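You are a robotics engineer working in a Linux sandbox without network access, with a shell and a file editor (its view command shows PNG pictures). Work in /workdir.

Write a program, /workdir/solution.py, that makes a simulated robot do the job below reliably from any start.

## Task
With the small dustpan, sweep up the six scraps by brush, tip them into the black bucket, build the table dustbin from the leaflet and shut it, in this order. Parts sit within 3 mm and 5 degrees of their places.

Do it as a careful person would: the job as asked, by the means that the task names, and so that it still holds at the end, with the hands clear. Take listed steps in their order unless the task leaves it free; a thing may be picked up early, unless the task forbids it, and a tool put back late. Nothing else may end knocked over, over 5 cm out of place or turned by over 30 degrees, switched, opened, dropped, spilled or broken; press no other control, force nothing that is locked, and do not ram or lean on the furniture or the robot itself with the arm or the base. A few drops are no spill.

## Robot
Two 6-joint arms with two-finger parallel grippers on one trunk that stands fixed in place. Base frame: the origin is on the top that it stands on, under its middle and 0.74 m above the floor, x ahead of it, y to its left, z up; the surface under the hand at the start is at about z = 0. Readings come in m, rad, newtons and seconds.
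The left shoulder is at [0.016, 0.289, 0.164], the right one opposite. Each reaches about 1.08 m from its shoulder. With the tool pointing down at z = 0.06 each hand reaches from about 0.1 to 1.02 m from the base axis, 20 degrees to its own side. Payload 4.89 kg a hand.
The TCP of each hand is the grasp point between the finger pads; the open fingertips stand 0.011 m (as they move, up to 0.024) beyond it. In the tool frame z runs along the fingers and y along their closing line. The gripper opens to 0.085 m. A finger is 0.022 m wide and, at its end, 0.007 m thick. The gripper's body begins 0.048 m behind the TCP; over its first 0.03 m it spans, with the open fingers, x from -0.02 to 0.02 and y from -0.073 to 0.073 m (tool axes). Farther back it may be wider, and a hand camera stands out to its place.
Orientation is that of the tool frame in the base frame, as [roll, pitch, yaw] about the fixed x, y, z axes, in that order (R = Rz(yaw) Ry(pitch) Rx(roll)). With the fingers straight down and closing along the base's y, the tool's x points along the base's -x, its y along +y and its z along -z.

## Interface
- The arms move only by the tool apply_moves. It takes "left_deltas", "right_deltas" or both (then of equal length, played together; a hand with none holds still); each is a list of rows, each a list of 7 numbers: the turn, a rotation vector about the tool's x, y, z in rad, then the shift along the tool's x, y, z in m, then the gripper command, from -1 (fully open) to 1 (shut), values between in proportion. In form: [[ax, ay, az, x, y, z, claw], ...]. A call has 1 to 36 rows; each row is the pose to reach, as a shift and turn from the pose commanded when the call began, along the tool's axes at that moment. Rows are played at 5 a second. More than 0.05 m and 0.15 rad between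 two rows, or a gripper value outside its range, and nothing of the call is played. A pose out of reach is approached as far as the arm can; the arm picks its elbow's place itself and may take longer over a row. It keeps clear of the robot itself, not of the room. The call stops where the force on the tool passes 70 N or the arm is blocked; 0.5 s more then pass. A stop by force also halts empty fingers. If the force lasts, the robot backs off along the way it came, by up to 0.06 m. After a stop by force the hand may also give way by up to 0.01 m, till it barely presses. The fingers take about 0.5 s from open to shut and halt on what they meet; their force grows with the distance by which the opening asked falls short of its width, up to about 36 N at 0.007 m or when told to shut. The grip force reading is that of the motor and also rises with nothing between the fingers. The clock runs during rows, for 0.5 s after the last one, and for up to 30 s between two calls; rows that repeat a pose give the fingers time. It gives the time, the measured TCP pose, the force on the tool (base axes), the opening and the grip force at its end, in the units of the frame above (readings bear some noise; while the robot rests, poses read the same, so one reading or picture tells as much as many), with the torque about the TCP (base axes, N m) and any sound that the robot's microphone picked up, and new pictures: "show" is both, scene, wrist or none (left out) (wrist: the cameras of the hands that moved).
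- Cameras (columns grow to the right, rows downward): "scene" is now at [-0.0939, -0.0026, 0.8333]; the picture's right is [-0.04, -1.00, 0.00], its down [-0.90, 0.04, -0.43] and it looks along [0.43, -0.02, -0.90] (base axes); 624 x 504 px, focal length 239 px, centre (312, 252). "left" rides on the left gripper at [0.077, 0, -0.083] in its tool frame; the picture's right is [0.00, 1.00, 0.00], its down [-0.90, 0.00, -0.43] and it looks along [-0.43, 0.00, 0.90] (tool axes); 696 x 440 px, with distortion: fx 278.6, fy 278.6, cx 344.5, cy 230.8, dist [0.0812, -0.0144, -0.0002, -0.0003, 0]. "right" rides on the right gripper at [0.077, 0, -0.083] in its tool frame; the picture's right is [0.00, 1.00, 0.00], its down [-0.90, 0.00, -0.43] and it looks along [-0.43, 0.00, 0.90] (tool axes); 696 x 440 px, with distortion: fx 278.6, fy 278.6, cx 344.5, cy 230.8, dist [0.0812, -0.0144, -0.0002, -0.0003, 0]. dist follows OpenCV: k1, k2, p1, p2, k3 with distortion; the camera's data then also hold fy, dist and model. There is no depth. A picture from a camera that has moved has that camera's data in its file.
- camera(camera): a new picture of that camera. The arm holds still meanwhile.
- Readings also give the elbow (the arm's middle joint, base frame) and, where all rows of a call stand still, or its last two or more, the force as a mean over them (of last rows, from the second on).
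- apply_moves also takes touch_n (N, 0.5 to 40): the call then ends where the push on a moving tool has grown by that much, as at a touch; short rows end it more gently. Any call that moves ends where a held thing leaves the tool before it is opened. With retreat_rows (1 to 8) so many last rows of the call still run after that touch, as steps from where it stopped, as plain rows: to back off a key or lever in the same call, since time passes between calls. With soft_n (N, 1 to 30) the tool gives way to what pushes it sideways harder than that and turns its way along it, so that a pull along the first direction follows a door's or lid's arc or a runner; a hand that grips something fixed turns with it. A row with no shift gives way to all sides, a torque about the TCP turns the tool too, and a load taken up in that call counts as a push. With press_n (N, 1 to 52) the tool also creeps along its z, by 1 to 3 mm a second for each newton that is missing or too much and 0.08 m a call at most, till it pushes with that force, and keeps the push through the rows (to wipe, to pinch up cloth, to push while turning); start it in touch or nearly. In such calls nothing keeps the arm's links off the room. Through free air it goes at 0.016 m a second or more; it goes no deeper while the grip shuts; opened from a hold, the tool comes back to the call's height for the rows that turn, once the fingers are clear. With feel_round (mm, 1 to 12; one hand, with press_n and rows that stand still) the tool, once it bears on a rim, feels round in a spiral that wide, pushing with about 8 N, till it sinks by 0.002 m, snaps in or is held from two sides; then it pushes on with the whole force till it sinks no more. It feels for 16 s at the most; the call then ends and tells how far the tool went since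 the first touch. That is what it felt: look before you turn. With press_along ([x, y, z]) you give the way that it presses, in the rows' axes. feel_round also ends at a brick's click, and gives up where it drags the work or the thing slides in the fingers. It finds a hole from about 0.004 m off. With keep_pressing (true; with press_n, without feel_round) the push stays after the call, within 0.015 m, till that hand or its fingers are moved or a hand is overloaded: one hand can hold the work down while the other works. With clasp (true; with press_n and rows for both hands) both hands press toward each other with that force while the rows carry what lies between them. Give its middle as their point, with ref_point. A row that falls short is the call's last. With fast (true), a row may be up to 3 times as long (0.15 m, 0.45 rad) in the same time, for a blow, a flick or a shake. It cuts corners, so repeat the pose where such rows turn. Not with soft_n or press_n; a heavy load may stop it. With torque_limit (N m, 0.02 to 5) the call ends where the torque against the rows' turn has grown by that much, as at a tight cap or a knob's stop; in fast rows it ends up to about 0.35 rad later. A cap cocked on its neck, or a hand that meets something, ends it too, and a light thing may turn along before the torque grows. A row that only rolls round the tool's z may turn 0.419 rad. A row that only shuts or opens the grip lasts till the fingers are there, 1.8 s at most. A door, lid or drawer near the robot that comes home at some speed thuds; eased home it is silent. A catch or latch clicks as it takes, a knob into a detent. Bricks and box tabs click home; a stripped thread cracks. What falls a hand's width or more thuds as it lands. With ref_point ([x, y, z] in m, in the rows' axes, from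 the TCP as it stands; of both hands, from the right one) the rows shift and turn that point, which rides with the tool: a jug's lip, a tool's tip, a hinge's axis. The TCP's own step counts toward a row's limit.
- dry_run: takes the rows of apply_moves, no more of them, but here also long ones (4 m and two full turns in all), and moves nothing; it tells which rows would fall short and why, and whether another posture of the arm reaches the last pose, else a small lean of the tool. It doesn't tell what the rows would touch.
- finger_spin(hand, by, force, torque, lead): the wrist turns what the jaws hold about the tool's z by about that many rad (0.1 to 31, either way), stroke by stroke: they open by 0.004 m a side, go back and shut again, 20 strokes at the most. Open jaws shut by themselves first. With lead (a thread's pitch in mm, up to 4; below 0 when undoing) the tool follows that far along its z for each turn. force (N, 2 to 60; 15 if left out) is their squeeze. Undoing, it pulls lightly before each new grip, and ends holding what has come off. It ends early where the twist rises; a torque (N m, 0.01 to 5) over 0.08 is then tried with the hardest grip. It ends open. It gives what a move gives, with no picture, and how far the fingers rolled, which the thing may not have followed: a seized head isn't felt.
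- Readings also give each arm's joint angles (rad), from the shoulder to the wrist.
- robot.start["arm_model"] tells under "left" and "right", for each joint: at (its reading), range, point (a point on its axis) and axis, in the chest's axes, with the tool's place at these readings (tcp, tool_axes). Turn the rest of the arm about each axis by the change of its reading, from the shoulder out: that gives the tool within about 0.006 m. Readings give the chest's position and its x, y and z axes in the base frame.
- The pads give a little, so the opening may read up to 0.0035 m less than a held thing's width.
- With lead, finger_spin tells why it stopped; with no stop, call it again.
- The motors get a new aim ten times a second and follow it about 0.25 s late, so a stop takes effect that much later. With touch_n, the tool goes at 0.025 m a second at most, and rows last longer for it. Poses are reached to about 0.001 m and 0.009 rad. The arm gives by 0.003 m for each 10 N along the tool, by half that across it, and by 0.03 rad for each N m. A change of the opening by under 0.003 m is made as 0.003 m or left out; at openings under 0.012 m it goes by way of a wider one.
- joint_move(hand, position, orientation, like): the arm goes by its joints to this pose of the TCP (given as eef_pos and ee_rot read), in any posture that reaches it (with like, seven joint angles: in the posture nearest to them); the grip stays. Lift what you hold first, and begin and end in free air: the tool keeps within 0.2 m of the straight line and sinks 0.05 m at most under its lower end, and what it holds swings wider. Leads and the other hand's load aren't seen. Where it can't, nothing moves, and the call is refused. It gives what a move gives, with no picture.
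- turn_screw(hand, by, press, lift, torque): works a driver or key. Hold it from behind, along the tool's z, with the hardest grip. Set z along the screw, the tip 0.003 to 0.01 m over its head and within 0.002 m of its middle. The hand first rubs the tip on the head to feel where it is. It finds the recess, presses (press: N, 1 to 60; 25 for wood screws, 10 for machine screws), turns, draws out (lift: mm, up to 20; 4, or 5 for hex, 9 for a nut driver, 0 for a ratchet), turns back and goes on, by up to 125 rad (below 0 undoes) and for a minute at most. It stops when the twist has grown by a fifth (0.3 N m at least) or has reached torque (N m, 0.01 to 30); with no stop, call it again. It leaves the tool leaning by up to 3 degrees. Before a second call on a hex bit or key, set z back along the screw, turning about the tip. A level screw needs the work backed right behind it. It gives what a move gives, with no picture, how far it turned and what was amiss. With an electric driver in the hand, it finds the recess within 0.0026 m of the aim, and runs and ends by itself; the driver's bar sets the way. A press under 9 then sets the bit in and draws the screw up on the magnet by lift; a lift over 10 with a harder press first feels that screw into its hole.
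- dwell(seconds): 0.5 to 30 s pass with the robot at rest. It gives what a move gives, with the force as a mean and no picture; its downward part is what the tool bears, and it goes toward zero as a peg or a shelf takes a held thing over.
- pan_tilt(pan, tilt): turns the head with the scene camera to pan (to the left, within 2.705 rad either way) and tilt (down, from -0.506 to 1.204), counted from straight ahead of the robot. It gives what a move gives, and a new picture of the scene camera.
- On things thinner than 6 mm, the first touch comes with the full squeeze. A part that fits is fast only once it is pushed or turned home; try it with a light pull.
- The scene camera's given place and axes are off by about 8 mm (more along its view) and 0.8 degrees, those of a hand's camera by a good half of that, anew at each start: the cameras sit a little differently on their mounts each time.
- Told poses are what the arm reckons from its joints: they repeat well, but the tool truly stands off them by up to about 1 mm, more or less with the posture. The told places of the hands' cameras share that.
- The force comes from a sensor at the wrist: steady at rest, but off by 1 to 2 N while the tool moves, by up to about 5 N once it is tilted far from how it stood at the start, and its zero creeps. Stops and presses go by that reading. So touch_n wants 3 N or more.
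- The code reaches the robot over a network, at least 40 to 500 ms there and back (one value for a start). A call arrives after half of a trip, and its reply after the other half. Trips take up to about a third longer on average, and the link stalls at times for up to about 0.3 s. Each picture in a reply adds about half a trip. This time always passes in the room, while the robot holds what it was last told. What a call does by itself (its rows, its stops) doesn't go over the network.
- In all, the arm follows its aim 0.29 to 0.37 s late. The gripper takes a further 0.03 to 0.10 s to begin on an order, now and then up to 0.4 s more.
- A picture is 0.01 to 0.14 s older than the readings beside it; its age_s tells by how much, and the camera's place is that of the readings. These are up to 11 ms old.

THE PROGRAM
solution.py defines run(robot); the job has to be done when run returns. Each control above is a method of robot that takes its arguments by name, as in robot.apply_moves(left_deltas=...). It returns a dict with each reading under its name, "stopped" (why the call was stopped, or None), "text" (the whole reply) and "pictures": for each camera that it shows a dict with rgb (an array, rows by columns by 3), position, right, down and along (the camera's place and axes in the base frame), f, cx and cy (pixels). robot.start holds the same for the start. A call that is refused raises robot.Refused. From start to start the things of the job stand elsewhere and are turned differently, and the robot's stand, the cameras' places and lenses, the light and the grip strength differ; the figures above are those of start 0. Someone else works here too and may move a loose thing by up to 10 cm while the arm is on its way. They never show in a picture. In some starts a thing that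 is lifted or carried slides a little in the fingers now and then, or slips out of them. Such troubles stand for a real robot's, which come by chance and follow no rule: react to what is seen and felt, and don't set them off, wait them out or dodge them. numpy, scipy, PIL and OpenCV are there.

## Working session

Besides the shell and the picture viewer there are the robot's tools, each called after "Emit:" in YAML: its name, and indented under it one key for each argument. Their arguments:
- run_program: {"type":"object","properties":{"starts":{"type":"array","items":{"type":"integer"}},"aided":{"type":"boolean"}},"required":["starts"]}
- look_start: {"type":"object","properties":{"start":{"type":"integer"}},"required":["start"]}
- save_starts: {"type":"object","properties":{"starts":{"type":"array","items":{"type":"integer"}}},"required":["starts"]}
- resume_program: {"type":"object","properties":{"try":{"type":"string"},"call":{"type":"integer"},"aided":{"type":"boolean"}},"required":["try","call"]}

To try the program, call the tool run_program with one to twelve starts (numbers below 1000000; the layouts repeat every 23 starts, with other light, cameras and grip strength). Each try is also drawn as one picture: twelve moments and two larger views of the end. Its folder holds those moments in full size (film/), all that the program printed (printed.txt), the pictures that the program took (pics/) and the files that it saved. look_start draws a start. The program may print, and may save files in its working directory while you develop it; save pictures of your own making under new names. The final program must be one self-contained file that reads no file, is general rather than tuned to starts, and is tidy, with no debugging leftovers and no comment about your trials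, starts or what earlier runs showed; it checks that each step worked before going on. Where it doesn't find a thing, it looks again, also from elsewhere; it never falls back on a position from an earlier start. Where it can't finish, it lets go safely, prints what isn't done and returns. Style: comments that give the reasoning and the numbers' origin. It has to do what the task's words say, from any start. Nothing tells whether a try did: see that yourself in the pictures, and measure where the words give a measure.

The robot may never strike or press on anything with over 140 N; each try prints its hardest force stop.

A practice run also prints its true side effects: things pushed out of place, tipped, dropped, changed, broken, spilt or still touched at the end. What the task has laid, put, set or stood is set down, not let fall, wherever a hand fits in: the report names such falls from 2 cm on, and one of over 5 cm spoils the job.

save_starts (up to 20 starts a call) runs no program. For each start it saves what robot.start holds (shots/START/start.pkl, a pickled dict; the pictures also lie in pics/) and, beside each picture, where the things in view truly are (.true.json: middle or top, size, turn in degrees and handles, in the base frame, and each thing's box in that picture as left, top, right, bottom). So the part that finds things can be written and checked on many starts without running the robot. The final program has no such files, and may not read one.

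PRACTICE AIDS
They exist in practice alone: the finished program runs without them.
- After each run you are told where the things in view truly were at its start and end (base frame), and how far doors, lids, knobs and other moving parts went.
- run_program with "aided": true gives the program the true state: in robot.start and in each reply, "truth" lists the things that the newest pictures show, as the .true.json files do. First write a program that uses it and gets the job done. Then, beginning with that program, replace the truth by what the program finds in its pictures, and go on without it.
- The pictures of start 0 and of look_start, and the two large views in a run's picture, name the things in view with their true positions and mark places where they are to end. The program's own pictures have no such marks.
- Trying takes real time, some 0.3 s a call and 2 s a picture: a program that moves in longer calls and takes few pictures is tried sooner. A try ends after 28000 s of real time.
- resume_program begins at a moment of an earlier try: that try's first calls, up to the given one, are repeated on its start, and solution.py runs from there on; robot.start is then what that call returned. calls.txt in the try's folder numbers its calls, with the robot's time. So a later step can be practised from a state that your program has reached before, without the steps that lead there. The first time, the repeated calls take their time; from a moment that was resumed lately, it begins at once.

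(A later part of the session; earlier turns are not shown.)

```bash
cd /workdir; cat src/52_calibration.py src/54_search.py src/56_grasps.py
```

```text
def features(view):
    """SIFT points as rays in the camera's frame, and their descriptors."""
    grey = cv2.resize(cv2.cvtColor(view.rgb, cv2.COLOR_RGB2GRAY), None, fx=2, fy=2, interpolation=cv2.INTER_CUBIC)
    free = cv2.resize(view.free, grey.shape[::-1])
    spots, marks = cv2.SIFT_create(3000, contrastThreshold=0.01, enable_precise_upscale=True).detectAndCompute(grey, free)
    rays = view.rays((np.array([spot.pt for spot in spots]) + 0.5) / 2 - 0.5)
    return rays, np.sqrt(marks / marks.sum(1, keepdims=True))


def mount_error(views):
    """How a hand camera sits off its told place: the small motion that makes the rays to the
    same spot meet, over all pairs of its pictures."""
    found = [features(view) for view in views]
    pairs, rays = [], []
    for i, j in itertools.combinations(range(len(views)), 2):
        likeness = found[i][1] @ found[j][1].T
        order, rows = np.argsort(-likeness, 1), np.arange(len(likeness))
        # Lowe's ratio test (0.8, here squared), and each must be the other's best match.
        sure = (1 - likeness[rows, order[:, 0]] < 0.64 * (1 - likeness[rows, order[:, 1]]))
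        sure &= likeness.argmax(0)[order[:, 0]] == rows
        pairs += [(i, j)] * sure.sum()
        rays.append(np.stack([found[i][0][sure], found[j][0][order[sure, 0]]], 1))
    cameras, rays = np.array([view.camera for view in views])[np.array(pairs)], np.concatenate(rays)

    def meet(six):
        """By how many pixels each pair of rays misses, and how far along the first one."""
        moved = cameras @ nudge(six)
        a, b = np.einsum("nkij,nkj->kni", moved[..., :3, :3], rays)
        base, normal = moved[:, 1, :3, 3] - moved[:, 0, :3, 3], np.cross(a, b)
        miss = 280 * dot(base, normal) / np.hypot(norm(np.cross(base, a)), norm(np.cross(base, b)))
        depth = dot(np.cross(base, b), normal) / (dot(normal, normal) + 1e-12)
        return miss, depth, moved[:, 0, 2, 3] + depth * a[:, 2]

    error = np.zeros(6)
    miss, depth, height = meet(error)
    likely = (np.abs(miss) < 10) & (depth > 0.08) & (depth < 1) & (height > -0.02) & (height < 0.28)
    doubt = np.repeat([0.005, 0.008], 3)      # as the task states it for the hands' cameras
    for scale in (3, 1, 0.5, 0.3):
        error = optimize.least_squares(lambda six: np.concatenate([meet(six)[0][likely], 0.1 * six / doubt]), error,
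                                       loss="cauchy", f_scale=scale, x_scale=MM).x
    return nudge(error)


# ---------------------------------------------------------------------------------------
# Searching. Pictures from several places are laid over each other in a level plane: what
# really lies at that height coincides, and all else blurs.
# ---------------------------------------------------------------------------------------

class Chart:
    """A part of the table (middle, size and cell in m) as these views show it."""

    def __init__(self, views, middle, size, cell):
        counts = [fft.next_fast_len(math.ceil(length / cell)) for length in np.broadcast_to(size, 2)]
        axes = [centre + (np.arange(count) - count // 2) * cell for centre, count in zip(middle, counts)]
        self.views, self.cell = views, cell
        self.grid = np.stack(np.meshgrid(*axes, [0.0], indexing="ij"), -1)[:, :, 0].astype("f4")
        self.spectra = {}

    def layers(self, height, bare=False):
        """For each view: the view, its tones in the plane at this height, and where they count."""
        for view in self.views:
            pixels = view.pixels(self.grid + height * UP)
            valid = view.inside(pixels) & (sample(view.bare if bare else view.free, pixels, cv2.INTER_NEAREST) > 0)
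            if valid.any():
                yield view, sample(view.tones, pixels), valid

    def spectrum(self, height):
        """The Fourier transform of the edges at this height. An edge is a complex number with
        twice its angle, so that its two sides add up while clutter cancels."""
        if height not in self.spectra:
            total, count = np.zeros(self.grid.shape[:2], "c8"), 1.0
            for _, tones, valid in self.layers(height):
                gx, gy = (cv2.Sobel(tones, -1, *order, scale=1 / 8) for order in ((0, 1), (1, 0)))
                xx, xy, yy = dot(gx, gx), dot(gx, gy), dot(gy, gy)
                total += valid * (yy - xx - 2j * xy) / (xx + yy + (1.3 * FAINT_EDGE) ** 2)
                count = count + valid
            self.spectra[height] = fft.fft2(ndimage.gaussian_filter(total / count, 0.7).astype("c8"))
        return self.spectra[height]

    def places(self, shape, rest, yaws, count):
        """The likeliest places, as (score, pose), of a shape that lies in this rest."""
        thing = Thing("", shape, rest)
        points, tangents = apply(rest, shape.points), shape.tangents @ rest[:3, :3].T
        eyes = [(x * shape.radius, y * shape.radius, 0.45) for x, y in ((-1.5, 0), (1.5, 0), (0, -1.5), (0, 1.5))]
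        weight = sum(1.0 - hidden(points, np.array(eye), [thing]) for eye in eyes)
        weight *= (np.abs(tangents[:, 2]) < 0.3) & (np.abs(shape.normals @ rest[2, :3]) < 0.08)
        level = np.rint(points[:, 2] / (2 * self.cell)).astype(int)
        levels = sorted(set(level), key=lambda k: -weight[level == k].sum())[:3]
        weight /= weight[np.isin(level, levels)].sum()
        best, best_yaw = np.full(self.grid.shape[:2], -1.0, "f4"), np.zeros(self.grid.shape[:2])
        for yaw in yaws:
            cells = np.rint(apply(turn(z=yaw), points)[:, :2] / self.cell).astype(int) % best.shape
            edge = weight * np.exp(2j * (np.arctan2(tangents[:, 1], tangents[:, 0]) + yaw))
            product = 0
            for k in levels:
                stamp = np.zeros(best.shape, "c8")
                np.add.at(stamp, tuple(cells[level == k].T), edge[level == k])
                height = round(np.average(points[level == k, 2], weights=weight[level == k] + 1e-9), 3)
                product = product + self.spectrum(height) * fft.fft2(stamp).conj()
            score = fft.ifft2(product).real
            best_yaw[score > best] = yaw
            best = np.maximum(best, score)
        return [(best[cell], flat(*self.grid[cell][:2], best_yaw[cell]) @ rest)
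                for cell in peaks(best, min(shape.radius / 2, 0.03) / self.cell)[:count]]

    def spots(self, tint, count):
        """Where patches of this tint lie, the clearest first. Glare pales a colour but keeps
        its hue, so only the direction away from grey is judged."""
        total, seen = np.zeros(self.grid.shape[:2], "f4"), 1.0
        hue = (np.array(tint) - GREY) / norm(np.array(tint) - GREY)
        for view, tones, valid in self.layers(0.02, bare=True):
            colour = tones[..., 1:] - view.table_tint - GREY
            along, off = colour @ hue, colour @ [hue[1], -hue[0]]
            total += valid * np.clip(along / norm(np.array(tint) - GREY) * 4 - 2, 0, 1) * (np.abs(off) < 0.2 * along)
            seen = seen + valid
        score = ndimage.gaussian_filter(total / seen, 0.006 / self.cell)
        return [self.grid[cell] for cell in peaks(score, 0.02 / self.cell)[:count] if score[cell] > 0.08]

    def oddness(self, things, height, where):
        """How much each cell differs in tint or grain from the surface round it (0 to 1; shade
        changes neither). Only cells in "where" count."""
        points, scores = self.grid[::2, ::2].reshape(-1, 3), [np.full(where.shape, np.nan)]

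        def mean(values, weight, sigma):
            weight = weight.astype("f4")[..., None]
            total = cv2.GaussianBlur(np.dstack([values * weight, weight]), (0, 0), sigma / self.cell)
            return total[..., :-1] / (total[..., -1:] + 1e-6)

        for view, tones, valid in self.layers(height, bare=True):
            shown = (valid & where)[::2, ::2].ravel()
            shown[shown] = ~hidden(points[shown] + (height - 0.002) * UP, view.camera[:3, 3], things)
            shown = cv2.erode(shown.reshape(where[::2, ::2].shape).astype("u1"), np.ones((3, 3)))
            valid = cv2.resize(shown, where.shape[::-1], interpolation=cv2.INTER_NEAREST) > 0
            plain = valid
            for _ in range(3):
                stain = norm(mean(tones[..., 1:] - mean(tones[..., 1:], plain, 0.018), valid, 0.002))
                plain = valid * np.where(stain < 0.04, 1, 0.01)
            grain = np.abs(mean(tones[..., :1] - mean(tones[..., :1], valid, 0.004), valid, 0.001))[..., 0]
            score = mean(np.minimum(stain / 0.12 + grain / 0.3, 1)[..., None], valid, 0.002)[..., 0]
            scores.append(np.where(valid, score, np.nan))
        count = np.isfinite(scores).sum(0)
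        median = np.take_along_axis(np.sort(scores, 0), np.maximum(count - 1, 0)[None] // 2, 0)[0]
        return np.nan_to_num(median)

    def footprints(self, things, spare):
        """The cells that lie under these things, or less than "spare" from that."""
        covered = np.zeros(self.grid.shape[:2], "u1")
        for thing in things:
            for outline in thing.shape.footprints:
                cells = (apply(thing.pose, outline) - self.grid[0, 0])[:, 1::-1] / self.cell
                cv2.fillConvexPoly(covered, cv2.convexHull(np.rint(cells).astype("i4")), 1)
        return ndimage.distance_transform_edt(covered == 0) * self.cell <= spare if covered.any() else covered > 0

    def litter(self, table, things, least):
        """Where scraps lie on the table, the clearest first, down to the least clearness given."""
        where = (np.abs(apply(inverse(table.pose), self.grid)[..., :2]) < (0.38, 0.63)).all(-1) & (self.grid[..., 0] > 0.01)
        where &= ~self.footprints([thing for thing in things if thing.lowest() < 0.02], 0.003)
        for x, y, radius in FEET:
            where &= norm(self.grid - (x, y, 0)) > radius
        # A scrap is some 18 mm across: this blur leaves it at about 0.8, and a stray edge at 0.3.
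        score = ndimage.gaussian_filter(self.oddness(things, 0.006, where), 0.004 / self.cell)
        return [self.grid[cell].astype(float) for cell in peaks(score, 0.008 / self.cell) if score[cell] > least]


FEET = ((0.06, 0.42, 0.1), (0.06, -0.42, 0.1), (0, 0, 0.07))      # the robot's, with the shade round them
GREY = np.array([-0.07, -0.2])      # the tint of a grey thing, counted from that of the table


def peaks(score, spacing):
    """The cells that are highest within this many cells, the highest first."""
    cells = np.argwhere((score == ndimage.maximum_filter(score, 2 * int(spacing) + 1)) & (score > 0))
    return sorted(map(tuple, cells), key=lambda cell: -score[cell])


def resting(shape, attitude):
    """The pose in which a shape lies on the table in this attitude, with its middle over the origin."""
    return shift(*-apply(attitude, shape.middle)[:2], -apply(attitude, shape.skin)[:, 2].min()) @ attitude


def clip_attitudes(shape):
    """A clip can lie on either side, or on any long face of the hull round its profile."""
    corners = cv2.convexHull(np.concatenate([shape.skin, shape.points])[:, ::2].astype("f4") / MM)[:, 0]
    corners = cv2.approxPolyDP(corners, 1.0, True)[:, 0]
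    faces = [b - a for a, b in zip(corners, np.roll(corners, -1, 0)) if norm(b - a) > 9]
    return [turn(y=math.atan2(z, x)) for x, z in faces] + [turn(x=side * math.pi / 2) for side in (-1, 1)]


class Kind:
    """How to find a kind of thing: its attitudes on the table, the turn about its z after which
    it looks the same, and for the small ones the tint, counted from that of the table."""

    def __init__(self, shape, period, attitudes=(np.eye(4),), tint=None):
        self.shape, self.period, self.tint = shape, period * DEG, tint
        self.rests = [resting(shape, attitude) for attitude in attitudes]


# In the order in which they are looked for: the plainest first, which then claim their places.
KINDS = {"shell": Kind(SHELL, 180), "bucket": Kind(BUCKET, 180), "hoop": Kind(HOOP, 180), "plinth": Kind(PLINTH, 180),
         "collar": Kind(COLLAR, 360), "pan": Kind(PAN, 360), "brush": Kind(BRUSH, 180),
         "roll": Kind(ROLL, 180, tint=(-0.45, -0.11)), "pod": Kind(POD, 5, tint=(0.09, 0.64)),
         "comb": Kind(COMB, 360, clip_attitudes(COMB), (0.43, 0.72)),
         "hook": Kind(HOOK, 360, clip_attitudes(HOOK), (-0.53, -0.77)),
         "label": Kind(LABEL, 360, clip_attitudes(LABEL), (0.8, 0.4))}


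def best_views(views, point, count=6):
    """The nearest views that show a point."""
    showing = [view for view in views if view.inside(view.pixels(point), 15)
               and view.free[tuple(view.pixels(point).astype(int)[::-1])]]
    return sorted(showing, key=lambda view: norm(view.camera[:3, 3] - point))[:count]


def locate(thing, chart, others):
    """Puts a thing where it suits the chart's views best. Returns the share of its edges that
    were met there, and how much lower that is for the next best, different pose."""
    kind, candidates = KINDS[thing.name], []

    def vacant(point):
        return all(norm(other.middle()[:2] - point[:2]) > min(0.4 * other.shape.radius, 0.035) for other in others)

    if kind.tint:
        for spot in [spot for spot in chart.spots(kind.tint, 8) if vacant(spot)][:1]:
            views = best_views(chart.views, spot + 0.01 * UP, 4)
            for rest, yaw in itertools.product(kind.rests, np.arange(0, kind.period - 1e-6, 30 * DEG)):
                thing.put(flat(*spot[:2], yaw) @ rest)
                share, _ = fit(thing, views, others, (0.005, 0.005, 0, 0, 0, 0.18), rounds=1)
                candidates.append((share, thing.pose.copy()))
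    else:
        # A shape that is nearly the same after half a turn is tried both ways.
        for yaws in np.arange(0, kind.period - 1e-6, 5 * DEG).reshape(-1, 36):
            places = chart.places(kind.shape, kind.rests[0], yaws, 10)
            candidates += [place for place in places if vacant(apply(place[1], kind.shape.middle))][:4]
    fits = []
    for _, pose in sorted(candidates, key=lambda place: -place[0])[:12]:
        thing.put(pose)
        share, _ = fit(thing, best_views(chart.views, thing.middle()), others, (0.004, 0.004, 0, 0, 0, 0.1))
        fits.append((share, thing.pose.copy()))
    if not fits:
        return 0.0, 0.0
    share, pose = max(fits, key=lambda entry: entry[0])
    rivals = [rival for rival, other in fits if not same_place(thing.name, pose, other, 0.012, 0.4)]
    # It may lean on something; that is believed only if it suits the pictures clearly better.
    thing.put(pose)
    leaning, _ = fit(thing, best_views(chart.views, thing.middle()), others, (0.004, 0.004, 0.003, 0.06, 0.06, 0.05), rounds=4)
    if leaning < share + 0.08 or tilt_of(thing.pose @ inverse(pose)) < 3 * DEG:
        thing.put(pose)
        leaning = share
    return leaning, leaning - max(rivals, default=0.0)


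def same_place(name, a, b, distance, angle):
    """Whether two poses of a kind of thing are alike, its symmetry allowed for."""
    middle, period, between = KINDS[name].shape.middle, KINDS[name].period, inverse(a) @ b
    return (norm(apply(a, middle) - apply(b, middle)) < distance
            and max(tilt_of(between), abs(wrap(yaw_of(between), period))) < angle)


# ---------------------------------------------------------------------------------------
# Grasps.
# ---------------------------------------------------------------------------------------

# The tool's pose in the thing's frame, the width between the pads, the opening with which the
# hand comes, and a cost: 0 for a grasp as good as can be, about 1 for a poor one.
Grasp = collections.namedtuple("Grasp", "pose width opening cost")
LEANS = np.array([0, -15, 15, -30, 30, -45, 45]) * DEG


def pinches(place, heading, width, depths, leans=LEANS, cost=0.0, slant=0.0):
    """Grasps from above at a place (mm), closing along the y of a frame turned by the heading.
    The fingertips go beyond the place by one of the depths (mm, the best first), and the hand
    leans about its closing line. Slant is the lean of the pinched wall itself."""
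    frame = shift(*np.array(place) * MM) @ turn(z=heading) @ turn(x=slant) @ DOWN
    return [Grasp(frame @ turn(y=lean) @ turn(z=flip) @ shift(z=depth * MM - tip_reach(width * MM)), width * MM,
                  (width + 2 * play) * MM, cost + 0.15 * rank + 0.3 * (play < 5))
            for rank, depth in enumerate(depths) for lean in leans for flip in (0, math.pi) for play in (6, 3.5)]


def wall_pinches(wide, deep, top, width, depths, offsets=(0,), **more):
    """Pinches of each wall of a tube, whose walls' middles lie wide and deep apart. The thing's
    weight twists a pinch that is off the middle of a wall."""
    return [grasp for quarter in range(4) for offset in offsets
            for grasp in pinches(apply(turn(z=quarter * math.pi / 2), (offset, (deep, wide)[quarter % 2] / 2, top)),
                                 quarter * math.pi / 2, width, depths, cost=abs(offset) / 150 + 0.1 * (quarter % 2), **more)]


def all_round(middle, width, frame=np.eye(4), cost=0.0, depths=(7, 2, -3), offsets=(0, -4, 4)):
    """Pinches across the y of a frame, from every side: for small things, which may lie anyhow."""
    return [grasp._replace(pose=shift(*np.array(middle) * MM) @ frame @ turn(y=angle) @ grasp.pose)
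            for angle in np.arange(0, 360, 15) * DEG for offset in offsets
            for grasp in pinches((offset, 0, 0), 0, width, depths, leans=(0,), cost=cost + abs(offset) / 30)]


def fitting(grasps, *things):
    """The grasps in which the hand, open or shut, presses into the things with nothing but its pads' faces."""
    poses = np.array([grasp.pose for grasp in grasps])
    fine = np.ones(len(grasps), bool)
    for gaps, spare in (([grasp.opening for grasp in grasps], 1.5 * MM), ([grasp.width for grasp in grasps], -0.8 * MM)):
        for back in (0, 0.012, 0.03) if spare > 0 else (0,):
            room = distance_to(things, carried(poses @ shift(z=-back), hand_balls(gaps)), 0.05) - HAND[:, 5]
            fine &= room.min(1) > spare
    return list(itertools.compress(grasps, fine))


@functools.cache
def grasps_of(name):
    """The widths are those that the fingers read on the parts."""
    across_x, across_z = turn(z=math.pi / 2), turn(x=math.pi / 2)
    thing = Thing(name, KINDS[name].shape, np.eye(4))
    if name == "collar":      # by a wall and the ledge above it, beside the tenons
        return fitting(wall_pinches(123, 103, 30, 15, (20, 15), (0, -24, 24, -30, 30)), thing, open_lid())
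    if name in TENONS:
        thickness = 16.6 if name == "label" else 14
        return fitting(all_round((0, 0, 11), 30) + all_round((thickness / 2 - 7, 0, 11), thickness, across_x, 0.2)
                       + all_round((0, 0, 11), 22, across_z, 0.2), thing)
    return fitting({
        # Between its pockets the plinth has a block, which is over its middle.
        "plinth": lambda: pinches((0, 0, 20.5), math.pi / 2, 49, (6.5, 4.5), LEANS[:5]),
        # In its pocket a roll stands out by little more than half, so it is best held by its ends.
        "roll": lambda: (all_round((0, 0, 12.5), 60, depths=(1, -2), offsets=(0,))
                         + all_round((0, 0, 12.5), 25, across_x, 0.5, depths=(5,), offsets=(0,))),
        "pod": lambda: [grasp for heading in np.arange(0, 180, 20) * DEG
                        for grasp in all_round((0, 0, 14), 28, turn(z=heading), depths=(2,), offsets=(0,))],
        # The shell's pinch takes in its flange; in the shell the bucket stands out by only 10 mm.
        "shell": lambda: wall_pinches(130.5, 110.5, 138, 6.5, (25,)),
        "bucket": lambda: wall_pinches(115, 95, 114, 3, (18, 8, 6), slant=-math.atan2(5, 114)),
        "hoop": lambda: wall_pinches(124.3, 104.3, 12, 4.2, (6, 4), (0, -20, 20), leans=LEANS[:5]),
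        "pan": lambda: [grasp for y in (120, 135) for grasp in pinches((0, y, 32), math.pi / 2, 17.5, (12,), cost=(y - 120) / 100)],
        "brush": lambda: pinches((0, 0, 42), 0, 33.5, (10, 6)),
    }[name](), thing)


def open_lid():
    return Thing("lid", LID, HINGE @ turn(x=-LID_OPEN))
```

```bash
cd /workdir; cat src/60_mover.py src/62_watcher.py
```

```text
# ---------------------------------------------------------------------------------------
# Finding the way.
# ---------------------------------------------------------------------------------------

# Room that is kept free. A hand at work moves slowly and has just looked; under way it lags
# and cuts corners. The robot itself refuses to bring a hand within 35 mm of its own links.
WORK, TRANSIT, ARM_ROOM, OWN_ROOM, ARMS_APART = 0.0012, 0.012, 0.008, 0.038, 0.035
WAITING = {"right": shift(0.42, -0.40, 0.38) @ DOWN, "left": shift(0.45, 0.27, 0.38) @ DOWN}


def lean_of(poses):
    """How far a tool leans from straight down."""
    return np.arccos(np.clip(-poses[..., 2, 2], -1, 1))


class Mover(Rig):
    """Moves the arms clear of the things, of the robot and of each other."""

    def __init__(self, robot):
        super().__init__(robot)
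        self.things = []

    def others(self, *things):
        """All things but these and their riders."""
        group = [member for thing in things if thing for member in thing.group()]
        return [thing for thing in self.things if thing not in group]

    def load_points(self, hand):
        return apply(inverse(self.pose(hand)), self.load[hand].points()) if self.load[hand] else NO_LOAD

    def balls(self, hand, poses=None):
        """The figure of an arm with its present opening and load; by default, as it stands."""
        return figure(hand, self.pose(hand)[None] if poses is None else poses, self.gap(hand), self.load_points(hand))

    def slack(self, hand, poses, gaps, things, spare, load=NO_LOAD, other_arm=None):
        """By how much each tool pose (rows) keeps more than the room due, for each ball of the
        robot and each other limit (columns). The other arm counts by the balls given, or else
        by its fixed column."""
        balls = figure(hand, poses, gaps, load)
        arm, hands, loads = balls[:, ARM_BALLS], balls[:, HAND_BALLS], balls[:, LOAD_BALLS]
        if other_arm is None:
            other_arm = self.balls(OTHER[hand])[0, COLUMN]

        def room(some, within):
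            return np.minimum(distance_to(things, some[..., :3], within), some[..., 2]) - some[..., 3]

        # The balls round the gripper's body and links are rougher than those of the pads.
        rough = np.minimum(HAND[:, 5] - HAND[:, 5].min(), 0.003)
        return np.column_stack([
            room(arm, 0.085) - ARM_ROOM, room(hands, 0.06) - spare - rough, room(loads, 0.03) - spare,
            0.1 * joints(hand, poses)[1],
            ball_gaps(hands, balls[:, LOWER_ARM]) - OWN_ROOM, ball_gaps(hands, balls[:, FOREARM_BALLS]) - 0.015,
            ball_gaps(balls[:, WRIST_BALLS], balls[:, LOWER_ARM]) - 0.02, ball_gaps(loads, balls[:, :WRIST_BALLS.start]) - 0.015,
            ball_gaps(balls[:, ARM_BALLS.start:], MAST) - 0.015, ball_gaps(balls[:, ARM_BALLS.start:], other_arm) - ARMS_APART])

    def route(self, hand, start, goal, gap, things, load=NO_LOAD, other_arm=None):
        """Legs that lead from start to goal, or None. The hand rises no higher than it must, so
        that a thing which slips out does not fall far."""
        def check(poses):
            return self.slack(hand, poses, gap, things, TRANSIT, load, other_arm)

        ends = np.stack([start, goal])
        tight = check(ends)

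        def free(poses):
            # Where an end is in a tight spot, the room is won back as the hand gets away from it.
            away = [0.1 * norm(poses[:, :2, 3] - end[:2, 3]) + 0.01 * norm(rotvec(inverse(end) @ poses)) for end in ends]
            due = np.minimum(np.minimum(tight[0] + away[0][:, None], tight[1] + away[1][:, None]), 0) - 0.0007
            return (check(poses) >= due).all()

        def swung(a, b):
            for winding in (0, 1, -1):
                poses = swing(hand, a, b, winding)
                if joints(hand, poses)[1].min() > min(joints(hand, ends)[1].min(), 0) - 0.02 and free(poses[::4]) and free(poses):
                    return poses
            return None

        if apart(start, goal)[0] < 0.05 and apart(start, goal)[1] < 0.3 and free(line(start, goal, 0.008)):
            return [line(start, goal)]
        tops = [[start], [goal]]
        for height in np.arange(min(start[2, 3], goal[2, 3]), 0.48, 0.03):
            for top in tops:
                if top[-1][2, 3] < height < top[-1][2, 3] + 0.031 and free(line(top[-1], raised(top[-1], height), 0.01)):
                    top.append(raised(top[-1], height))
            a, b = tops[0][-1], tops[1][-1]
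            if height < max(a[2, 3], b[2, 3]) + 1e-6 and (across := swung(a, b)) is not None:
                return [line(start, a), across, line(b, goal)]
        return self.detour(hand, tops, check, swung)

    def detour(self, hand, tops, check, swung):
        """Legs by way of a third pose, drawn at random; tops are the poses above the start and
        the goal that can be reached straight up."""
        start, goal = tops[0][0], tops[1][0]
        vias = np.array([shift(*RANDOM.uniform((0.1, -0.65, 0.2), (0.65, 0.65, 0.5)) - end[:3, 3]) @ end for end in (start, goal) * 150])
        vias[:, :3, :3] = Rotation.from_rotvec(RANDOM.uniform(-2, 2, (len(vias), 1)) * UP).as_matrix() @ vias[:, :3, :3]
        vias = vias[joints(hand, vias)[1] > 0.1]
        vias = vias[check(vias).min(1) > 0]
        for via in vias[np.argsort(norm(vias[:, :3, 3] - start[:3, 3]) + norm(vias[:, :3, 3] - goal[:3, 3]))][:25]:
            a, b = ([pose for pose in top if pose[2, 3] <= via[2, 3] or pose is top[0]][-1] for top in tops)
            if (there := swung(a, via)) is not None and (back := swung(via, b)) is not None:
                return [line(start, a), there, back, line(b, goal)]
        return None

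    def parkings(self, hand, busy):
        """Poses, the nearest first, in which this arm is clear of the things and of these balls."""
        here, side = self.pose(hand), MIRROR[hand]
        poses = [raised(here, height) for height in (0.25, 0.35)]
        for bearing, reach, height in itertools.product(np.arange(-140, 70, 20) * DEG, (0.3, 0.42, 0.55), (0.25, 0.38, 0.5)):
            place = (SHOULDER * (1, 1, 0) + (reach * math.cos(bearing), reach * math.sin(bearing), height)) * side
            if self.load[hand]:
                poses += [shift(*place) @ turn(z=yaw) @ shift(*-here[:3, 3]) @ here for yaw in (-1, 0, 1)]
            else:
                poses.append(shift(*place) @ turn(z=bearing * side[1]) @ DOWN)
        poses = np.array(poses)
        poses = poses[joints(hand, poses)[1] > 0]
        poses = poses[self.slack(hand, poses, self.gap(hand), self.others(self.load[hand]), TRANSIT, self.load_points(hand)).min(1) > 0]
        gaps = np.array([ball_gaps(balls, busy) for balls in self.balls(hand, poses)[:, ARM_BALLS.start:]])
        # An arm that waits on its own side is least likely to be in the way again.
        cost = 0.5 * norm(poses[:, :3, 3] - here[:3, 3]) + norm(poses[:, :3, 3] - WAITING[hand][:3, 3]) - 3 * np.minimum(gaps, 0.15)
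        return [poses[i] for i in np.argsort(cost) if gaps[i] > ARMS_APART]

    def in_the_way(self, hand, busy):
        return ball_gaps(self.balls(hand)[0, ARM_BALLS.start:], busy) < ARMS_APART

    def my_route(self, hand, goal, other_arm=None):
        return self.route(hand, self.pose(hand), goal, self.gap(hand), self.others(self.load[hand]), self.load_points(hand), other_arm)

    def run_legs(self, hand, legs):
        for leg in legs:
            if max(apart(self.pose(hand), leg[-1])) > 0.002 or len(leg) > 1:
                self.follow(hand, leg, 0.6 if self.load[hand] else 1.0)

    def make_way(self, hand, busy):
        """Legs that take this arm out of the space of these balls: each way that there is."""
        if not self.in_the_way(hand, busy):
            yield [self.pose(hand)[None]]
        for pose in self.parkings(hand, busy)[:5]:
            if legs := self.my_route(hand, pose, self.balls(OTHER[hand])[0]):
                yield legs

    def plan(self, hand, goal, work):
        """Legs on which the other arm makes way, and legs for this hand to its goal; or None.
        Best is if the other arm is clear of the shortest route, and not only of the work."""
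        other = OTHER[hand]
        if legs := self.my_route(hand, goal):
            for aside in self.make_way(other, np.concatenate([work, thinned(self.balls(hand, np.concatenate(legs)))])):
                return aside, legs
            for aside in itertools.islice(self.make_way(other, work), 3):
                if legs := self.my_route(hand, goal, self.balls(other, aside[-1][-1:])[0]):
                    return aside, legs
        return None

    def travel(self, hand, goal, then=(), sight=np.zeros((0, 4), "f4"), other_stays=False):
        """Takes a hand to a pose. The other arm first makes way, also for the poses that this
        hand takes then and for the balls round a line of sight, unless it is to stay."""
        if other_stays:
            plan = [], self.my_route(hand, goal, self.balls(OTHER[hand])[0])
        else:
            work = np.concatenate([thinned(self.balls(hand, np.array([goal, *then]))), sight])
            plan = self.plan(hand, goal, work)
            if not plan:
                # The arms may hem each other in, so that this one has to withdraw to its own side first.
                middle = np.array([(x, 0.1 * MIRROR[hand][1], z, 0.2) for x in (0.1, 0.3, 0.5) for z in (0, 0.25, 0.5)], "f4")
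                self.run_legs(hand, next(self.make_way(hand, middle), []))
                plan = self.plan(hand, goal, work)
        if not plan or not plan[1]:
            raise NoWay(f"the {hand} hand finds no way to {goal[:3, 3].round(2)}")
        self.run_legs(OTHER[hand], plan[0])
        self.run_legs(hand, plan[1])


def thinned(balls):
    """One list of the balls of several figures, with one ball left of all that nearly coincide."""
    balls = balls[:, ARM_BALLS.start:].reshape(-1, 4)
    balls = balls[np.argsort(-balls[:, 3], kind="stable")]
    return balls[np.unique(np.rint(balls[:, :3] / 0.02), axis=0, return_index=True)[1]] + np.float32((0, 0, 0, 0.008))


# ---------------------------------------------------------------------------------------
# Looking.
# ---------------------------------------------------------------------------------------

# The first pictures: the camera's place, its heading and its lean from straight down (degrees).
# The hands stay above the 0.27 m of the leaflet, and the arms' low shoulders swing little.
SURVEY = {"right": [(0.30, -0.36, 0.42, 0, 10), (0.36, -0.10, 0.40, 0, 45), (0.36, -0.20, 0.42, 80, 20),
                    (0.42, -0.08, 0.42, 160, 15), (0.30, 0.05, 0.40, -80, 20), (0.22, -0.12, 0.36, 0, 5)],
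          "left": [(0.32, 0.24, 0.42, 0, 10), (0.36, 0.10, 0.40, 0, 45), (0.36, 0.20, 0.42, -80, 20),
                   (0.42, 0.12, 0.42, -160, 15), (0.32, 0.14, 0.42, 80, 25), (0.22, 0.08, 0.40, 0, 5)]}
WHOLE_TABLE = ((0.3, 0), (1.1, 1.8), 0.003)
# Shares of a thing's edges met in a picture: a right pose has 0.4 to 0.9, a wrong one up to
# 0.35 after a search, and about 0.1 where the thing is gone.
SURE, FOUND, THERE, GONE = 0.45, 0.38, 0.28, 0.14
ON_TABLE = (0.004, 0.004, 0, 0, 0, 0.07)      # the doubt about a thing that was seen from afar


def camera_pose(picture):
    pose = shift(*picture["position"])
    pose[:3, :3] = Rotation.from_matrix(np.column_stack([picture[axis] for axis in ("right", "down", "along")])).as_matrix()
    return pose


class Watcher(Mover):
    """Finds the things with the hands' cameras, and notices when one is no longer in its place."""

    def __init__(self, robot):
        super().__init__(robot)
        self.mount = {hand: inverse(self.pose(hand)) @ camera_pose(robot.start["pictures"][hand]) for hand in HANDS}
        self.mount_error = {hand: np.eye(4) for hand in HANDS}
        self.table = None
        self.missing = []      # things that have to be looked for before they are touched
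        self.inspected = []    # clips of which it is known which way up they lie

    def lose(self, thing):
        if thing not in self.missing:
            self.missing.append(thing)
        if thing in self.inspected:
            self.inspected.remove(thing)

    def named(self, name):
        return next(thing for thing in self.things if thing.name == name)

    def in_sight(self, *without):
        """The things that may hide others."""
        return self.others(self.table, *without)

    def camera_at(self, hand, x, y, z, heading, lean):
        """The tool pose that puts its camera at a place, leaning from straight down toward the heading."""
        return flat(x, y, heading, z) @ turn(y=-lean) @ DOWN @ turn(z=math.pi / 2) @ inverse(self.mount[hand])

    def look(self, hand):
        picture = self.robot.camera(camera=hand)["pictures"][hand]
        told = camera_pose(picture)
        fingers = Thing("fingers", gripper_shape(self.gap(hand)), told @ inverse(self.mount[hand]))
        body = np.concatenate([MAST, self.balls(hand)[0, :WRIST_BALLS.start], self.balls(OTHER[hand])[0, :LOAD_BALLS.start]])
        view = View(picture, told @ self.mount_error[hand], fingers, body)
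        if not self.load[hand]:
            self.review(view)
        return view

    def review(self, view):
        """Notes the loose things that a picture should show well and does not."""
        for thing in self.others(*self.load.values(), *self.missing):
            if thing.loose and norm(thing.middle() - view.camera[:3, 3]) < 0.4:
                pose = thing.pose.copy()
                share, count = fit(thing, [view], self.in_sight(), ON_TABLE, rounds=1)
                thing.put(pose)
                if share < GONE and count > 0.2 * len(thing.shape.points):
                    self.lose(thing)

    def follow_up(self, thing, views, doubt, frame=None):
        """Corrects a thing's pose by new pictures. Returns whether they show it near where it was."""
        pose = thing.pose.copy()
        if fit(thing, views, self.in_sight(), doubt, frame)[0] >= THERE:
            return True
        thing.put(pose)
        return False

    def look_at(self, point, distance, count=2, leans=(20, 35, 50)):
        """Pictures of a point, taken by the empty hands from sides as different as can be."""
        options = []
        for hand in HANDS:
            if not self.load[hand]:
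                sides = list(itertools.product(np.arange(0, 360, 20) * DEG, np.array(leans) * DEG, (distance, distance + 0.07)))
                rays = np.array([(math.cos(h) * math.sin(t), math.sin(h) * math.sin(t), -math.cos(t)) for h, t, _ in sides])
                eyes = point - np.array(sides)[:, 2:] * rays
                poses = np.array([self.camera_at(hand, *eye, *side[:2]) for eye, side in zip(eyes, sides)])
                for i in np.flatnonzero(self.slack(hand, poses, FULL_GAP, self.others(*self.load.values()), TRANSIT).min(1) > 0):
                    sight = np.array([(*(point + part * (eyes[i] - point)), 0.01) for part in np.linspace(0.3, 1, 6)], "f4")
                    own = np.concatenate([MAST, figure(hand, poses[i:i + 1], FULL_GAP)[0, :WRIST_BALLS.start]])
                    blocked = hidden(sight[:1, :3] * 0.5 + point * 0.5, eyes[i], self.in_sight(*self.load.values()))[0]
                    cost = 4 * sides[i][2] + 0.8 * norm(eyes[i] - SHOULDER * MIRROR[hand]) + 2 * blocked
                    if not shaded(point[None], eyes[i], own + (0, 0, 0, 0.02))[0]:
                        options.append((cost, hand, poses[i], rays[i], sight))
        views, taken, last = [], [], None
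        for _ in range(count + 3):
            if len(views) == count or not options:
                break
            costs = [cost + 0.15 * apart(pose, self.pose(hand))[1] + 0.3 * (last == OTHER[hand])
                     - 1.5 * min([norm(ray - other) for other in taken], default=0) for cost, hand, pose, ray, _ in options]
            _, hand, pose, ray, sight = options.pop(int(np.argmin(costs)))
            taken.append(ray)
            try:
                self.travel(hand, pose, sight=sight)
            except NoWay:
                continue
            self.grip(hand, FULL_GAP)
            views.append(self.look(hand))
            last = hand
        return views

    def scan(self):
        """Pictures that cover the whole table."""
        spots = apply(self.table.pose, [(x, y, 0) for y in (-0.48, -0.2, 0.1, 0.42) for x in (-0.15, 0.15)])
        return [view for spot in spots for view in self.look_at(spot, 0.38, 1, (10, 25, 40))]

    def survey(self):
        """Calibrates the cameras and finds all things. Until then, the back of the table counts as taken."""
        self.things = [Thing("unseen", Shape([Prism(400, 1600, 0, 270, x=760)]), np.eye(4))]
        for hand in HANDS:
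            self.glide(hand, raised(self.pose(hand), 0.34), 1.0)
        for hand in HANDS:
            self.travel(hand, WAITING[hand], other_stays=True)
        views = []
        for hand, places in SURVEY.items():
            own = []
            for x, y, z, heading, lean in places:
                self.travel(hand, self.camera_at(hand, x, y, z, heading * DEG, lean * DEG), other_stays=True)
                own.append(self.look(hand))
            self.travel(hand, WAITING[hand], other_stays=True)
            self.mount_error[hand] = mount_error(own)
            for view in own:
                view.camera = view.camera @ self.mount_error[hand]
            views += own
        self.take_stock(Chart(views, *WHOLE_TABLE))
        return views

    def take_stock(self, chart):
        self.table = Thing("table", TABLE, chart.places(TABLE, np.eye(4), np.arange(-6, 6.1, 0.5) * DEG, 1)[0][1])
        leaflet = Thing("leaflet", LEAFLET, chart.places(LEAFLET, np.eye(4), np.arange(-15, 16) * DEG, 1)[0][1])
        self.things = [self.table, leaflet]
        for name, kind in KINDS.items():
            for _ in range(2 if name == "roll" else 1):
                thing = Thing(name, kind.shape, shift(z=-1))
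                if name == "collar":
                    thing.riders.append(open_lid())
                    thing.riders[0].move(thing.pose)
                if locate(thing, chart, self.in_sight())[0] < SURE:
                    self.missing.append(thing)
                self.things += thing.group()

    def find(self, thing):
        """Looks for a thing round its last known place and, failing that, all over the table."""
        for wide in (False, True, True):
            if wide:
                locate(thing, Chart(self.scan(), *WHOLE_TABLE), self.in_sight(thing))
            spot, pose = thing.middle() * (1, 1, 0), thing.pose.copy()
            views = self.look_at(spot + 0.02 * UP, 0.3, 3, (15, 30, 45))
            if views and locate(thing, Chart(views, spot[:2], 0.45, 0.003), self.in_sight(thing))[0] >= FOUND:
                self.missing = [other for other in self.missing if other is not thing]
                return
            thing.put(pose)
        raise Trouble(f"the {thing.name} is nowhere to be seen")

    def inspect(self, thing):
        """Which way up a clip lies shows only from near by and from several sides."""
        views = self.look_at(thing.middle(), 0.17, 3, (35, 50))
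        pose = thing.pose.copy()
        if not views or locate(thing, Chart(views, thing.middle()[:2], 0.16, 0.002), self.in_sight(thing))[0] < FOUND:
            thing.put(pose)
            self.lose(thing)
            raise Trouble(f"the {thing.name} is not where it was")
        self.inspected.append(thing)

    def catch_up(self):
        """Finds again whatever has gone from its place."""
        for thing in list(self.missing):
            self.find(thing)
```

```bash
cd /workdir; cat src/64_handler.py
```

```text
# ---------------------------------------------------------------------------------------
# Taking things up and putting them down.
# ---------------------------------------------------------------------------------------

# The poses that a thing is to go through, whether it is let go at the last one, and a cost.
Track = collections.namedtuple("Track", "poses lets_go cost")
Way = collections.namedtuple("Way", "cost hand grasp track")
BACK = 0.07          # from how far a hand comes along its fingers, and looks first
LETTING_GO = 0.007   # by how much the fingers open to let go


def lowering(goal, entry=0.0, cost=0.0):
    """The track straight down to a goal, for a thing that meets its seat this far above it."""
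    return Track([shift(z=height) @ goal for height in (entry + 0.025, entry / 2 + 0.008, 0)], True, cost)


class Handler(Watcher):
    """Chooses hand and grasp for each purpose. Where none will do, it first clears away what
    is in the way, or sets the thing down elsewhere to take it anew."""

    def __init__(self, robot):
        super().__init__(robot)
        self.reserved = {}      # places that must stay free, as lists of twins of things
        self.grasp = {hand: None for hand in HANDS}
        self.homes = {}         # where the tools stood before the robot took them

    def costs(self, hand, grasps, track, things, coming=False):
        """What it costs to hold a thing by each of these grasps along a track; infinite where
        the robot has no room. A hand that is coming is opened wider than one that lets go."""
        if not grasps:
            return np.zeros(0)
        poses, widths, openings = (np.array(column) for column in list(zip(*grasps))[:3])
        trials = [(pose, 0, widths) for pose in track.poses]
        if track.lets_go:
            trials = [(track.poses[-1], back, openings if coming else widths + LETTING_GO)
                      for back in (0, 0.012, 0.035, BACK)] + trials
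        least, alive = np.full(len(grasps), 0.005), np.arange(len(grasps))
        for pose, back, _ in trials:
            alive = alive[joints(hand, pose @ poses[alive] @ shift(z=-back))[1] > 0] if len(alive) else alive
        for pose, back, gaps in trials:
            if len(alive):
                slack = self.slack(hand, pose @ poses[alive] @ shift(z=-back), gaps[alive], things, WORK).min(1)
                least[alive] = np.minimum(least[alive], slack)
                alive = alive[slack > 0]
        tools = track.poses[-1] @ poses[alive]
        costs = np.full(len(grasps), np.inf)
        costs[alive] = (track.cost + 0.8 * lean_of(tools) ** 2 + 80 * (0.005 - least[alive])
                        + norm(tools[:, :3, 3] - SHOULDER * MIRROR[hand]) ** 2)
        return costs

    def holds(self, thing, tracks, things, coming=False, among=None):
        """For each empty hand, the grasps that suit one of the tracks."""
        found = {}
        for hand in HANDS:
            grasps = [] if self.load[hand] else grasps_of(thing.name) if among is None else among[hand]
            costs = np.min([self.costs(hand, grasps, track, things, coming) for track in tracks], 0)
            found[hand] = [grasps[i] for i in np.flatnonzero(np.isfinite(costs))]
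        return found

    def ways(self, thing, tracks, things, whim=0.0):
        """The ways to take a thing from where it is along one of the tracks, the best first.
        With a whim, chance has a say, so that a way that failed is not tried over and over."""
        ways = []
        for hand, grasps in self.holds(thing, [lowering(thing.pose)], things, coming=True).items():
            taking = self.costs(hand, grasps, lowering(thing.pose), things, coming=True) + [grasp.cost for grasp in grasps]
            for track in tracks if grasps else ():
                costs = taking + self.costs(hand, grasps, track, things) + whim * RANDOM.random(len(grasps))
                ways += [Way(costs[i], hand, grasps[i], track) for i in np.argsort(costs)[:3] if np.isfinite(costs[i])]
        return sorted(ways, key=lambda way: way.cost)

    def workable(self, thing, way):
        """Whether the other arm can keep out of a way, and the thing can be carried to its track."""
        hand, other, grasp = way.hand, OTHER[way.hand], way.grasp
        load = apply(inverse(thing.pose @ grasp.pose), thing.points())
        for poses in (lowering(thing.pose).poses, way.track.poses):
            busy = thinned(figure(hand, np.array(poses) @ grasp.pose, grasp.opening, load))
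            if self.in_the_way(other, busy) and not self.parkings(other, busy):
                return False
        start = lowering(thing.pose).poses[0] @ grasp.pose
        return bool(self.route(hand, start, way.track.poses[0] @ grasp.pose, grasp.width, self.others(thing), load))

    def blockers(self, thing, suits):
        """The fewest loose things that have to go for a test, which takes the things, to succeed."""
        loose = [other for other in self.others(thing) if other.loose]
        things = self.others(thing, *loose)
        if not suits(things):
            return []
        found = []
        for other in sorted(loose, key=lambda other: -other.shape.radius):
            if suits(things + other.group()):
                things += other.group()
            else:
                found.append(other)
        return found

    def free_places(self, thing, rests=None, near=None, count=8):
        """Poses in which a thing would stand well clear of the others and of the places kept free."""
        near = thing.middle() if near is None else near
        spots = np.mgrid[0.1:0.62:0.02, -0.56:0.57:0.02, 0:1].T.reshape(-1, 3)
        room = -outside(*(np.abs(apply(inverse(self.table.pose), spots)[:, :2]) - (0.38, 0.62)).T)
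        for other in self.in_sight(thing) + [twin for twins in self.reserved.values() for twin in twins]:
            # A hand needs more room beside a tall thing.
            room = np.minimum(room, other.room(spots) - 0.2 * min(other.shape.high[2], 0.15))
        for x, y, radius in FEET:
            room = np.minimum(room, norm(spots - (x, y, 0)) - 2 * radius)
        room -= max(norm(thing.shape.skin[:, :2] - thing.shape.middle[:2]))
        cost = norm(spots - near) + 8 * np.maximum(0.05 - room, 0) + np.where(room > 0.004, 0, np.inf)
        rests = rests or [resting(thing.shape, self.attitude(thing))]
        while count and np.isfinite(cost.min()):
            spot, count = spots[cost.argmin()], count - 1
            cost[norm(spots - spot) < 0.07] = np.inf
            for rest, yaw in itertools.product(rests, np.array([0, 45, -45, 90, -90, 135, -135, 180]) * DEG):
                yield flat(*spot[:2], yaw_of(thing.pose @ inverse(rest)) + yaw) @ rest

    def attitude(self, thing):
        """The thing's attitude of rest that is nearest to how it lies or hangs."""
        return max(KINDS[thing.name].rests, key=lambda rest: rest[2, :3] @ thing.pose[2, :3])

    def stage(self, thing, starts, ends):
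        """Where to set a thing down with one of the first grasps, to take it with one of the second.
        Failing that, a place where it at least lies more as the second ones need it."""
        things, found = self.others(thing), []
        for pose in self.free_places(thing, KINDS[thing.name].rests, near=np.array([0.33, 0.3 * thing.middle()[1], 0]), count=5):
            track = lowering(pose)
            putting = min(self.costs(hand, starts[hand], track, things).min(initial=np.inf) for hand in HANDS)
            if np.isfinite(putting):
                taking = min(self.costs(hand, ends[hand], track, things, True).min(initial=np.inf) for hand in HANDS)
                found.append((putting + (taking if np.isfinite(taking) else 20 + tilt_of(pose)), pose))
            if sum(cost < 20 for cost, _ in found) >= 12:
                break
        if not found:
            raise Trouble(f"there is no way to take the {thing.name} as it is needed")
        return [lowering(pose, cost=cost) for cost, pose in sorted(found, key=lambda entry: entry[0])[:4]]

    def take(self, thing, tracks, whim=0.0, depth=0):
        """Picks a thing up in a way that suits one of the tracks, and returns that way."""
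        for _ in range(5):
            self.catch_up()
            if thing.name in TENONS and thing not in self.inspected:
                self.inspect(thing)
            things = self.others(thing)
            for way in self.ways(thing, tracks, things, whim)[:8]:
                if self.workable(thing, way):
                    self.pick(thing, way)
                    return way
            if depth > 2:
                break
            here = [lowering(thing.pose)]
            starts, ends = self.holds(thing, here, things, coming=True), self.holds(thing, tracks, things)
            if any(starts.values()) and any(ends.values()):
                self.bring(thing, self.stage(thing, starts, ends), depth=3)
                continue
            needed, coming = (tracks, False) if any(starts.values()) else (here, True)
            blockers = self.blockers(thing, lambda some: any(self.holds(thing, needed, some, coming).values()))
            if not blockers:
                break
            self.reserved[thing] = [thing.twin(track.poses[-1]) for track in needed]
            for blocker in blockers:
                self.put_aside(blocker, depth + 1)
            del self.reserved[thing]
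        raise NoWay(f"no hand can take the {thing.name} as it is needed")

    def pick(self, thing, way):
        """Looks at the thing from just before it, and then grips and lifts it."""
        hand, grasp = way.hand, way.grasp
        self.travel(hand, thing.pose @ grasp.pose @ shift(z=-BACK), then=[thing.pose @ grasp.pose])
        self.grip(hand, grasp.opening)
        for _ in range(3):
            before = thing.pose.copy()
            if not self.follow_up(thing, [self.look(hand)], ON_TABLE):
                self.lose(thing)
                raise Trouble(f"the {thing.name} is not where it was")
            tool = thing.pose @ grasp.pose
            if self.slack(hand, line(tool @ shift(z=-BACK), tool, 0.01), grasp.opening, self.others(thing), WORK).min() < -0.003:
                raise Trouble(f"the {thing.name} lies too near another thing for this grasp")
            if apart(before @ grasp.pose, tool)[0] < 0.003 and apart(before, thing.pose)[1] < 0.05:
                break
            self.glide(hand, tool @ shift(z=-BACK))
        self.glide(hand, tool @ shift(z=-0.04))
        touched = self.feel(hand, tool)
        if touched and apart(self.pose(hand), tool)[0] > 0.002:
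            self.give_up_grip(hand, thing, grasp, "the fingers met something on their way to")
        # The pads give, so that the opening reads up to 3.5 mm less than the width.
        if not max(grasp.width - 0.0045, grasp.width / 3) < self.grip(hand, 0) < grasp.width + 0.003:
            self.give_up_grip(hand, thing, grasp, "the fingers did not close as they should on")
        # Closing centres the thing between the pads; across that it stays where it was.
        offset = (inverse(self.pose(hand)) @ tool)[:3, 3] * (1, 0, 1)
        if thing.name in ("pan", "brush") and thing not in self.homes:
            self.homes[thing] = thing.pose.copy()
            self.reserved[thing.name] = [thing.twin()]
        self.load[hand], self.hold[hand], self.grasp[hand] = thing, shift(*offset) @ inverse(grasp.pose), grasp
        self.glide(hand, shift(z=0.025) @ self.pose(hand), 0.15)
        self.check_load(hand, self.look(hand))

    def give_up_grip(self, hand, thing, grasp, reason):
        self.grip(hand, grasp.opening)
        self.glide(hand, self.pose(hand) @ shift(z=-BACK), 0.2)
        self.lose(thing)
        raise Trouble(f"{reason} the {thing.name}")

    def gripping(self, hand):
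        return self.gap(hand) > max(self.grasp[hand].width - 0.0045, self.grasp[hand].width / 3)

    def check_load(self, hand, view):
        """Sees how a held thing sits. The pads fix it across them; along them it may slide,
        most readily downward, and turn about the closing line."""
        thing, tool = self.load[hand], view.fingers[0].pose
        if not self.gripping(hand):
            raise Trouble(f"the {thing.name} has slipped out of the fingers")
        pads = tool @ shift(z=tip_reach(self.gap(hand)) - 0.006)
        frame = flat(*pads[:2, 3], math.atan2(-tool[0, 1], tool[1, 1]), pads[2, 3])
        if not any(self.follow_up(thing, [view], scale * np.array([0.0012, 0.0004, 0.002, 0.012, 0.04, 0.012]), frame) for scale in (1, 3)):
            raise Trouble(f"the {thing.name} is not seen in the fingers as it was gripped")
        self.hold[hand] = inverse(tool) @ thing.pose

    def put(self, hand, track, base=None):
        """Lowers the held thing along a track and lets go. With a base, the track is one on it."""
        thing = self.load[hand]
        above, goal = track.poses[0], track.poses[-1]
        self.travel(hand, above @ inverse(self.hold[hand]), then=[goal @ inverse(self.hold[hand])])
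        for attempt in range(4):
            for _ in range(3):
                view = self.look(hand)
                self.check_load(hand, view)
                if base:
                    before = base.pose.copy()
                    self.follow_up(base, [view], (0.002, 0.002, 0.0005, 0, 0, 0.02))
                    above, goal = (base.pose @ inverse(before) @ pose for pose in (above, goal))
                distance, angle = apart(thing.pose, above)
                if distance < 0.003 and angle < 0.04:
                    break
                self.glide(hand, above @ inverse(self.hold[hand]))
            # After a miss, try a little beside the place that the picture tells.
            beside = shift(*(attempt > 0) * 0.0015 * np.array([math.cos(2.1 * attempt), math.sin(2.1 * attempt)]))
            self.glide(hand, shift(z=-0.018) @ beside @ above @ inverse(self.hold[hand]), 0.2)
            self.feel(hand, shift(z=-0.001) @ beside @ goal @ inverse(self.hold[hand]), 0.002)
            if thing.pose[2, 3] < goal[2, 3] + (0.003 if base else 0.006):
                self.let_go(hand, goal)
                return
            self.glide(hand, shift(z=above[2, 3] - thing.pose[2, 3]) @ self.pose(hand), 0.2)
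        raise Trouble(f"the {thing.name} does not go down into its place")

    def let_go(self, hand, goal):
        thing, self.load[hand] = self.load[hand], None
        self.grip(hand, self.grasp[hand].width + LETTING_GO)
        self.follow(hand, np.array([self.pose(hand) @ shift(z=-back) for back in (0.015, BACK)]), 0.25)
        thing.put(goal)

    def bring(self, thing, tracks, depth=0):
        """Takes a thing to a place on the table, and sees that it stands there."""
        def once(whim):
            way = self.take(thing, tracks, whim, depth)
            self.put(way.hand, way.track)
            if not self.follow_up(thing, [self.look(way.hand)], ON_TABLE):
                self.lose(thing)
                raise Trouble(f"the {thing.name} did not stay where it was put")
        self.persist(once)

    def put_aside(self, thing, depth=0):
        places = [pose for pose in self.free_places(thing, count=6) if apart(pose, thing.pose)[0] > 0.05]
        if not places:
            raise NoWay(f"there is no free place for the {thing.name}")
        self.bring(thing, [lowering(pose, cost=i / 40) for i, pose in enumerate(places) if i % 8 < 5], depth)

    def persist(self, step, tries=5):
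        """Repeats a step until it works, emptying the hands in between."""
        for attempt in range(tries):
            try:
                return step(0.25 * attempt)
            except Trouble as trouble:
                print(f"Trouble: {trouble}.")
                self.empty_hands()
                if attempt == tries - 1 or isinstance(trouble, NoWay) and attempt > 0:
                    raise

    def empty_hands(self):
        """Sets down what the hands hold; what they have lost is to be looked for."""
        for hand in HANDS:
            thing = self.load[hand]
            if thing and self.gripping(hand):
                grasp = self.grasp[hand]._replace(pose=inverse(self.hold[hand]))
                tracks = [lowering(pose) for pose in self.free_places(thing)]
                costs = [self.costs(hand, [grasp], track, self.others(thing))[0] + i / 20 for i, track in enumerate(tracks)]
                for i in [i for i in np.argsort(costs)[:3] if np.isfinite(costs[i])]:
                    if legs := self.my_route(hand, tracks[i].poses[0] @ grasp.pose):
                        self.travel(hand, legs[-1][-1], then=[tracks[i].poses[-1] @ grasp.pose])
                        self.feel(hand, shift(z=-0.01) @ tracks[i].poses[-1] @ grasp.pose, 0.002)
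                        self.let_go(hand, tracks[i].poses[-1])
                        break
                else:
                    raise Stuck(f"there is no place to set the {thing.name} down")
            if thing:
                self.load[hand] = None
                thing.put(flat(*thing.middle()[:2], yaw_of(thing.pose)) @ self.attitude(thing))
                self.lose(thing)

    def put_back(self, tool):
        """Returns a tool to where it stood, if need be by way of another grasp."""
        tracks = [lowering(self.homes[tool] @ turn(z=yaw), cost=abs(yaw)) for yaw in (0, -0.2, 0.2)]
        for hand in HANDS:
            if self.load[hand] is tool:
                if np.isfinite(self.costs(hand, [self.grasp[hand]], tracks[0], self.others(tool))[0]):
                    self.put(hand, tracks[0])
                    if not self.follow_up(tool, [self.look(hand)], ON_TABLE):
                        self.lose(tool)
                self.empty_hands()
        if tool in self.missing or not self.at_home(tool):
            self.bring(tool, tracks)

    def at_home(self, tool):
        """The task allows 5 cm and 30 degrees; half of that counts here."""
        return same_place(tool.name, tool.pose, self.homes[tool], 0.025, 15 * DEG)

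    def tidy_up(self):
        for tool in self.homes:
            if not self.at_home(tool):
                self.put_back(tool)

    def stand_clear(self):
        """Ends with empty hands, well away from the work."""
        with contextlib.suppress(Trouble, Stuck):
            self.empty_hands()
        for hand in HANDS:
            with contextlib.suppress(Trouble):
                self.travel(hand, WAITING[hand])
```

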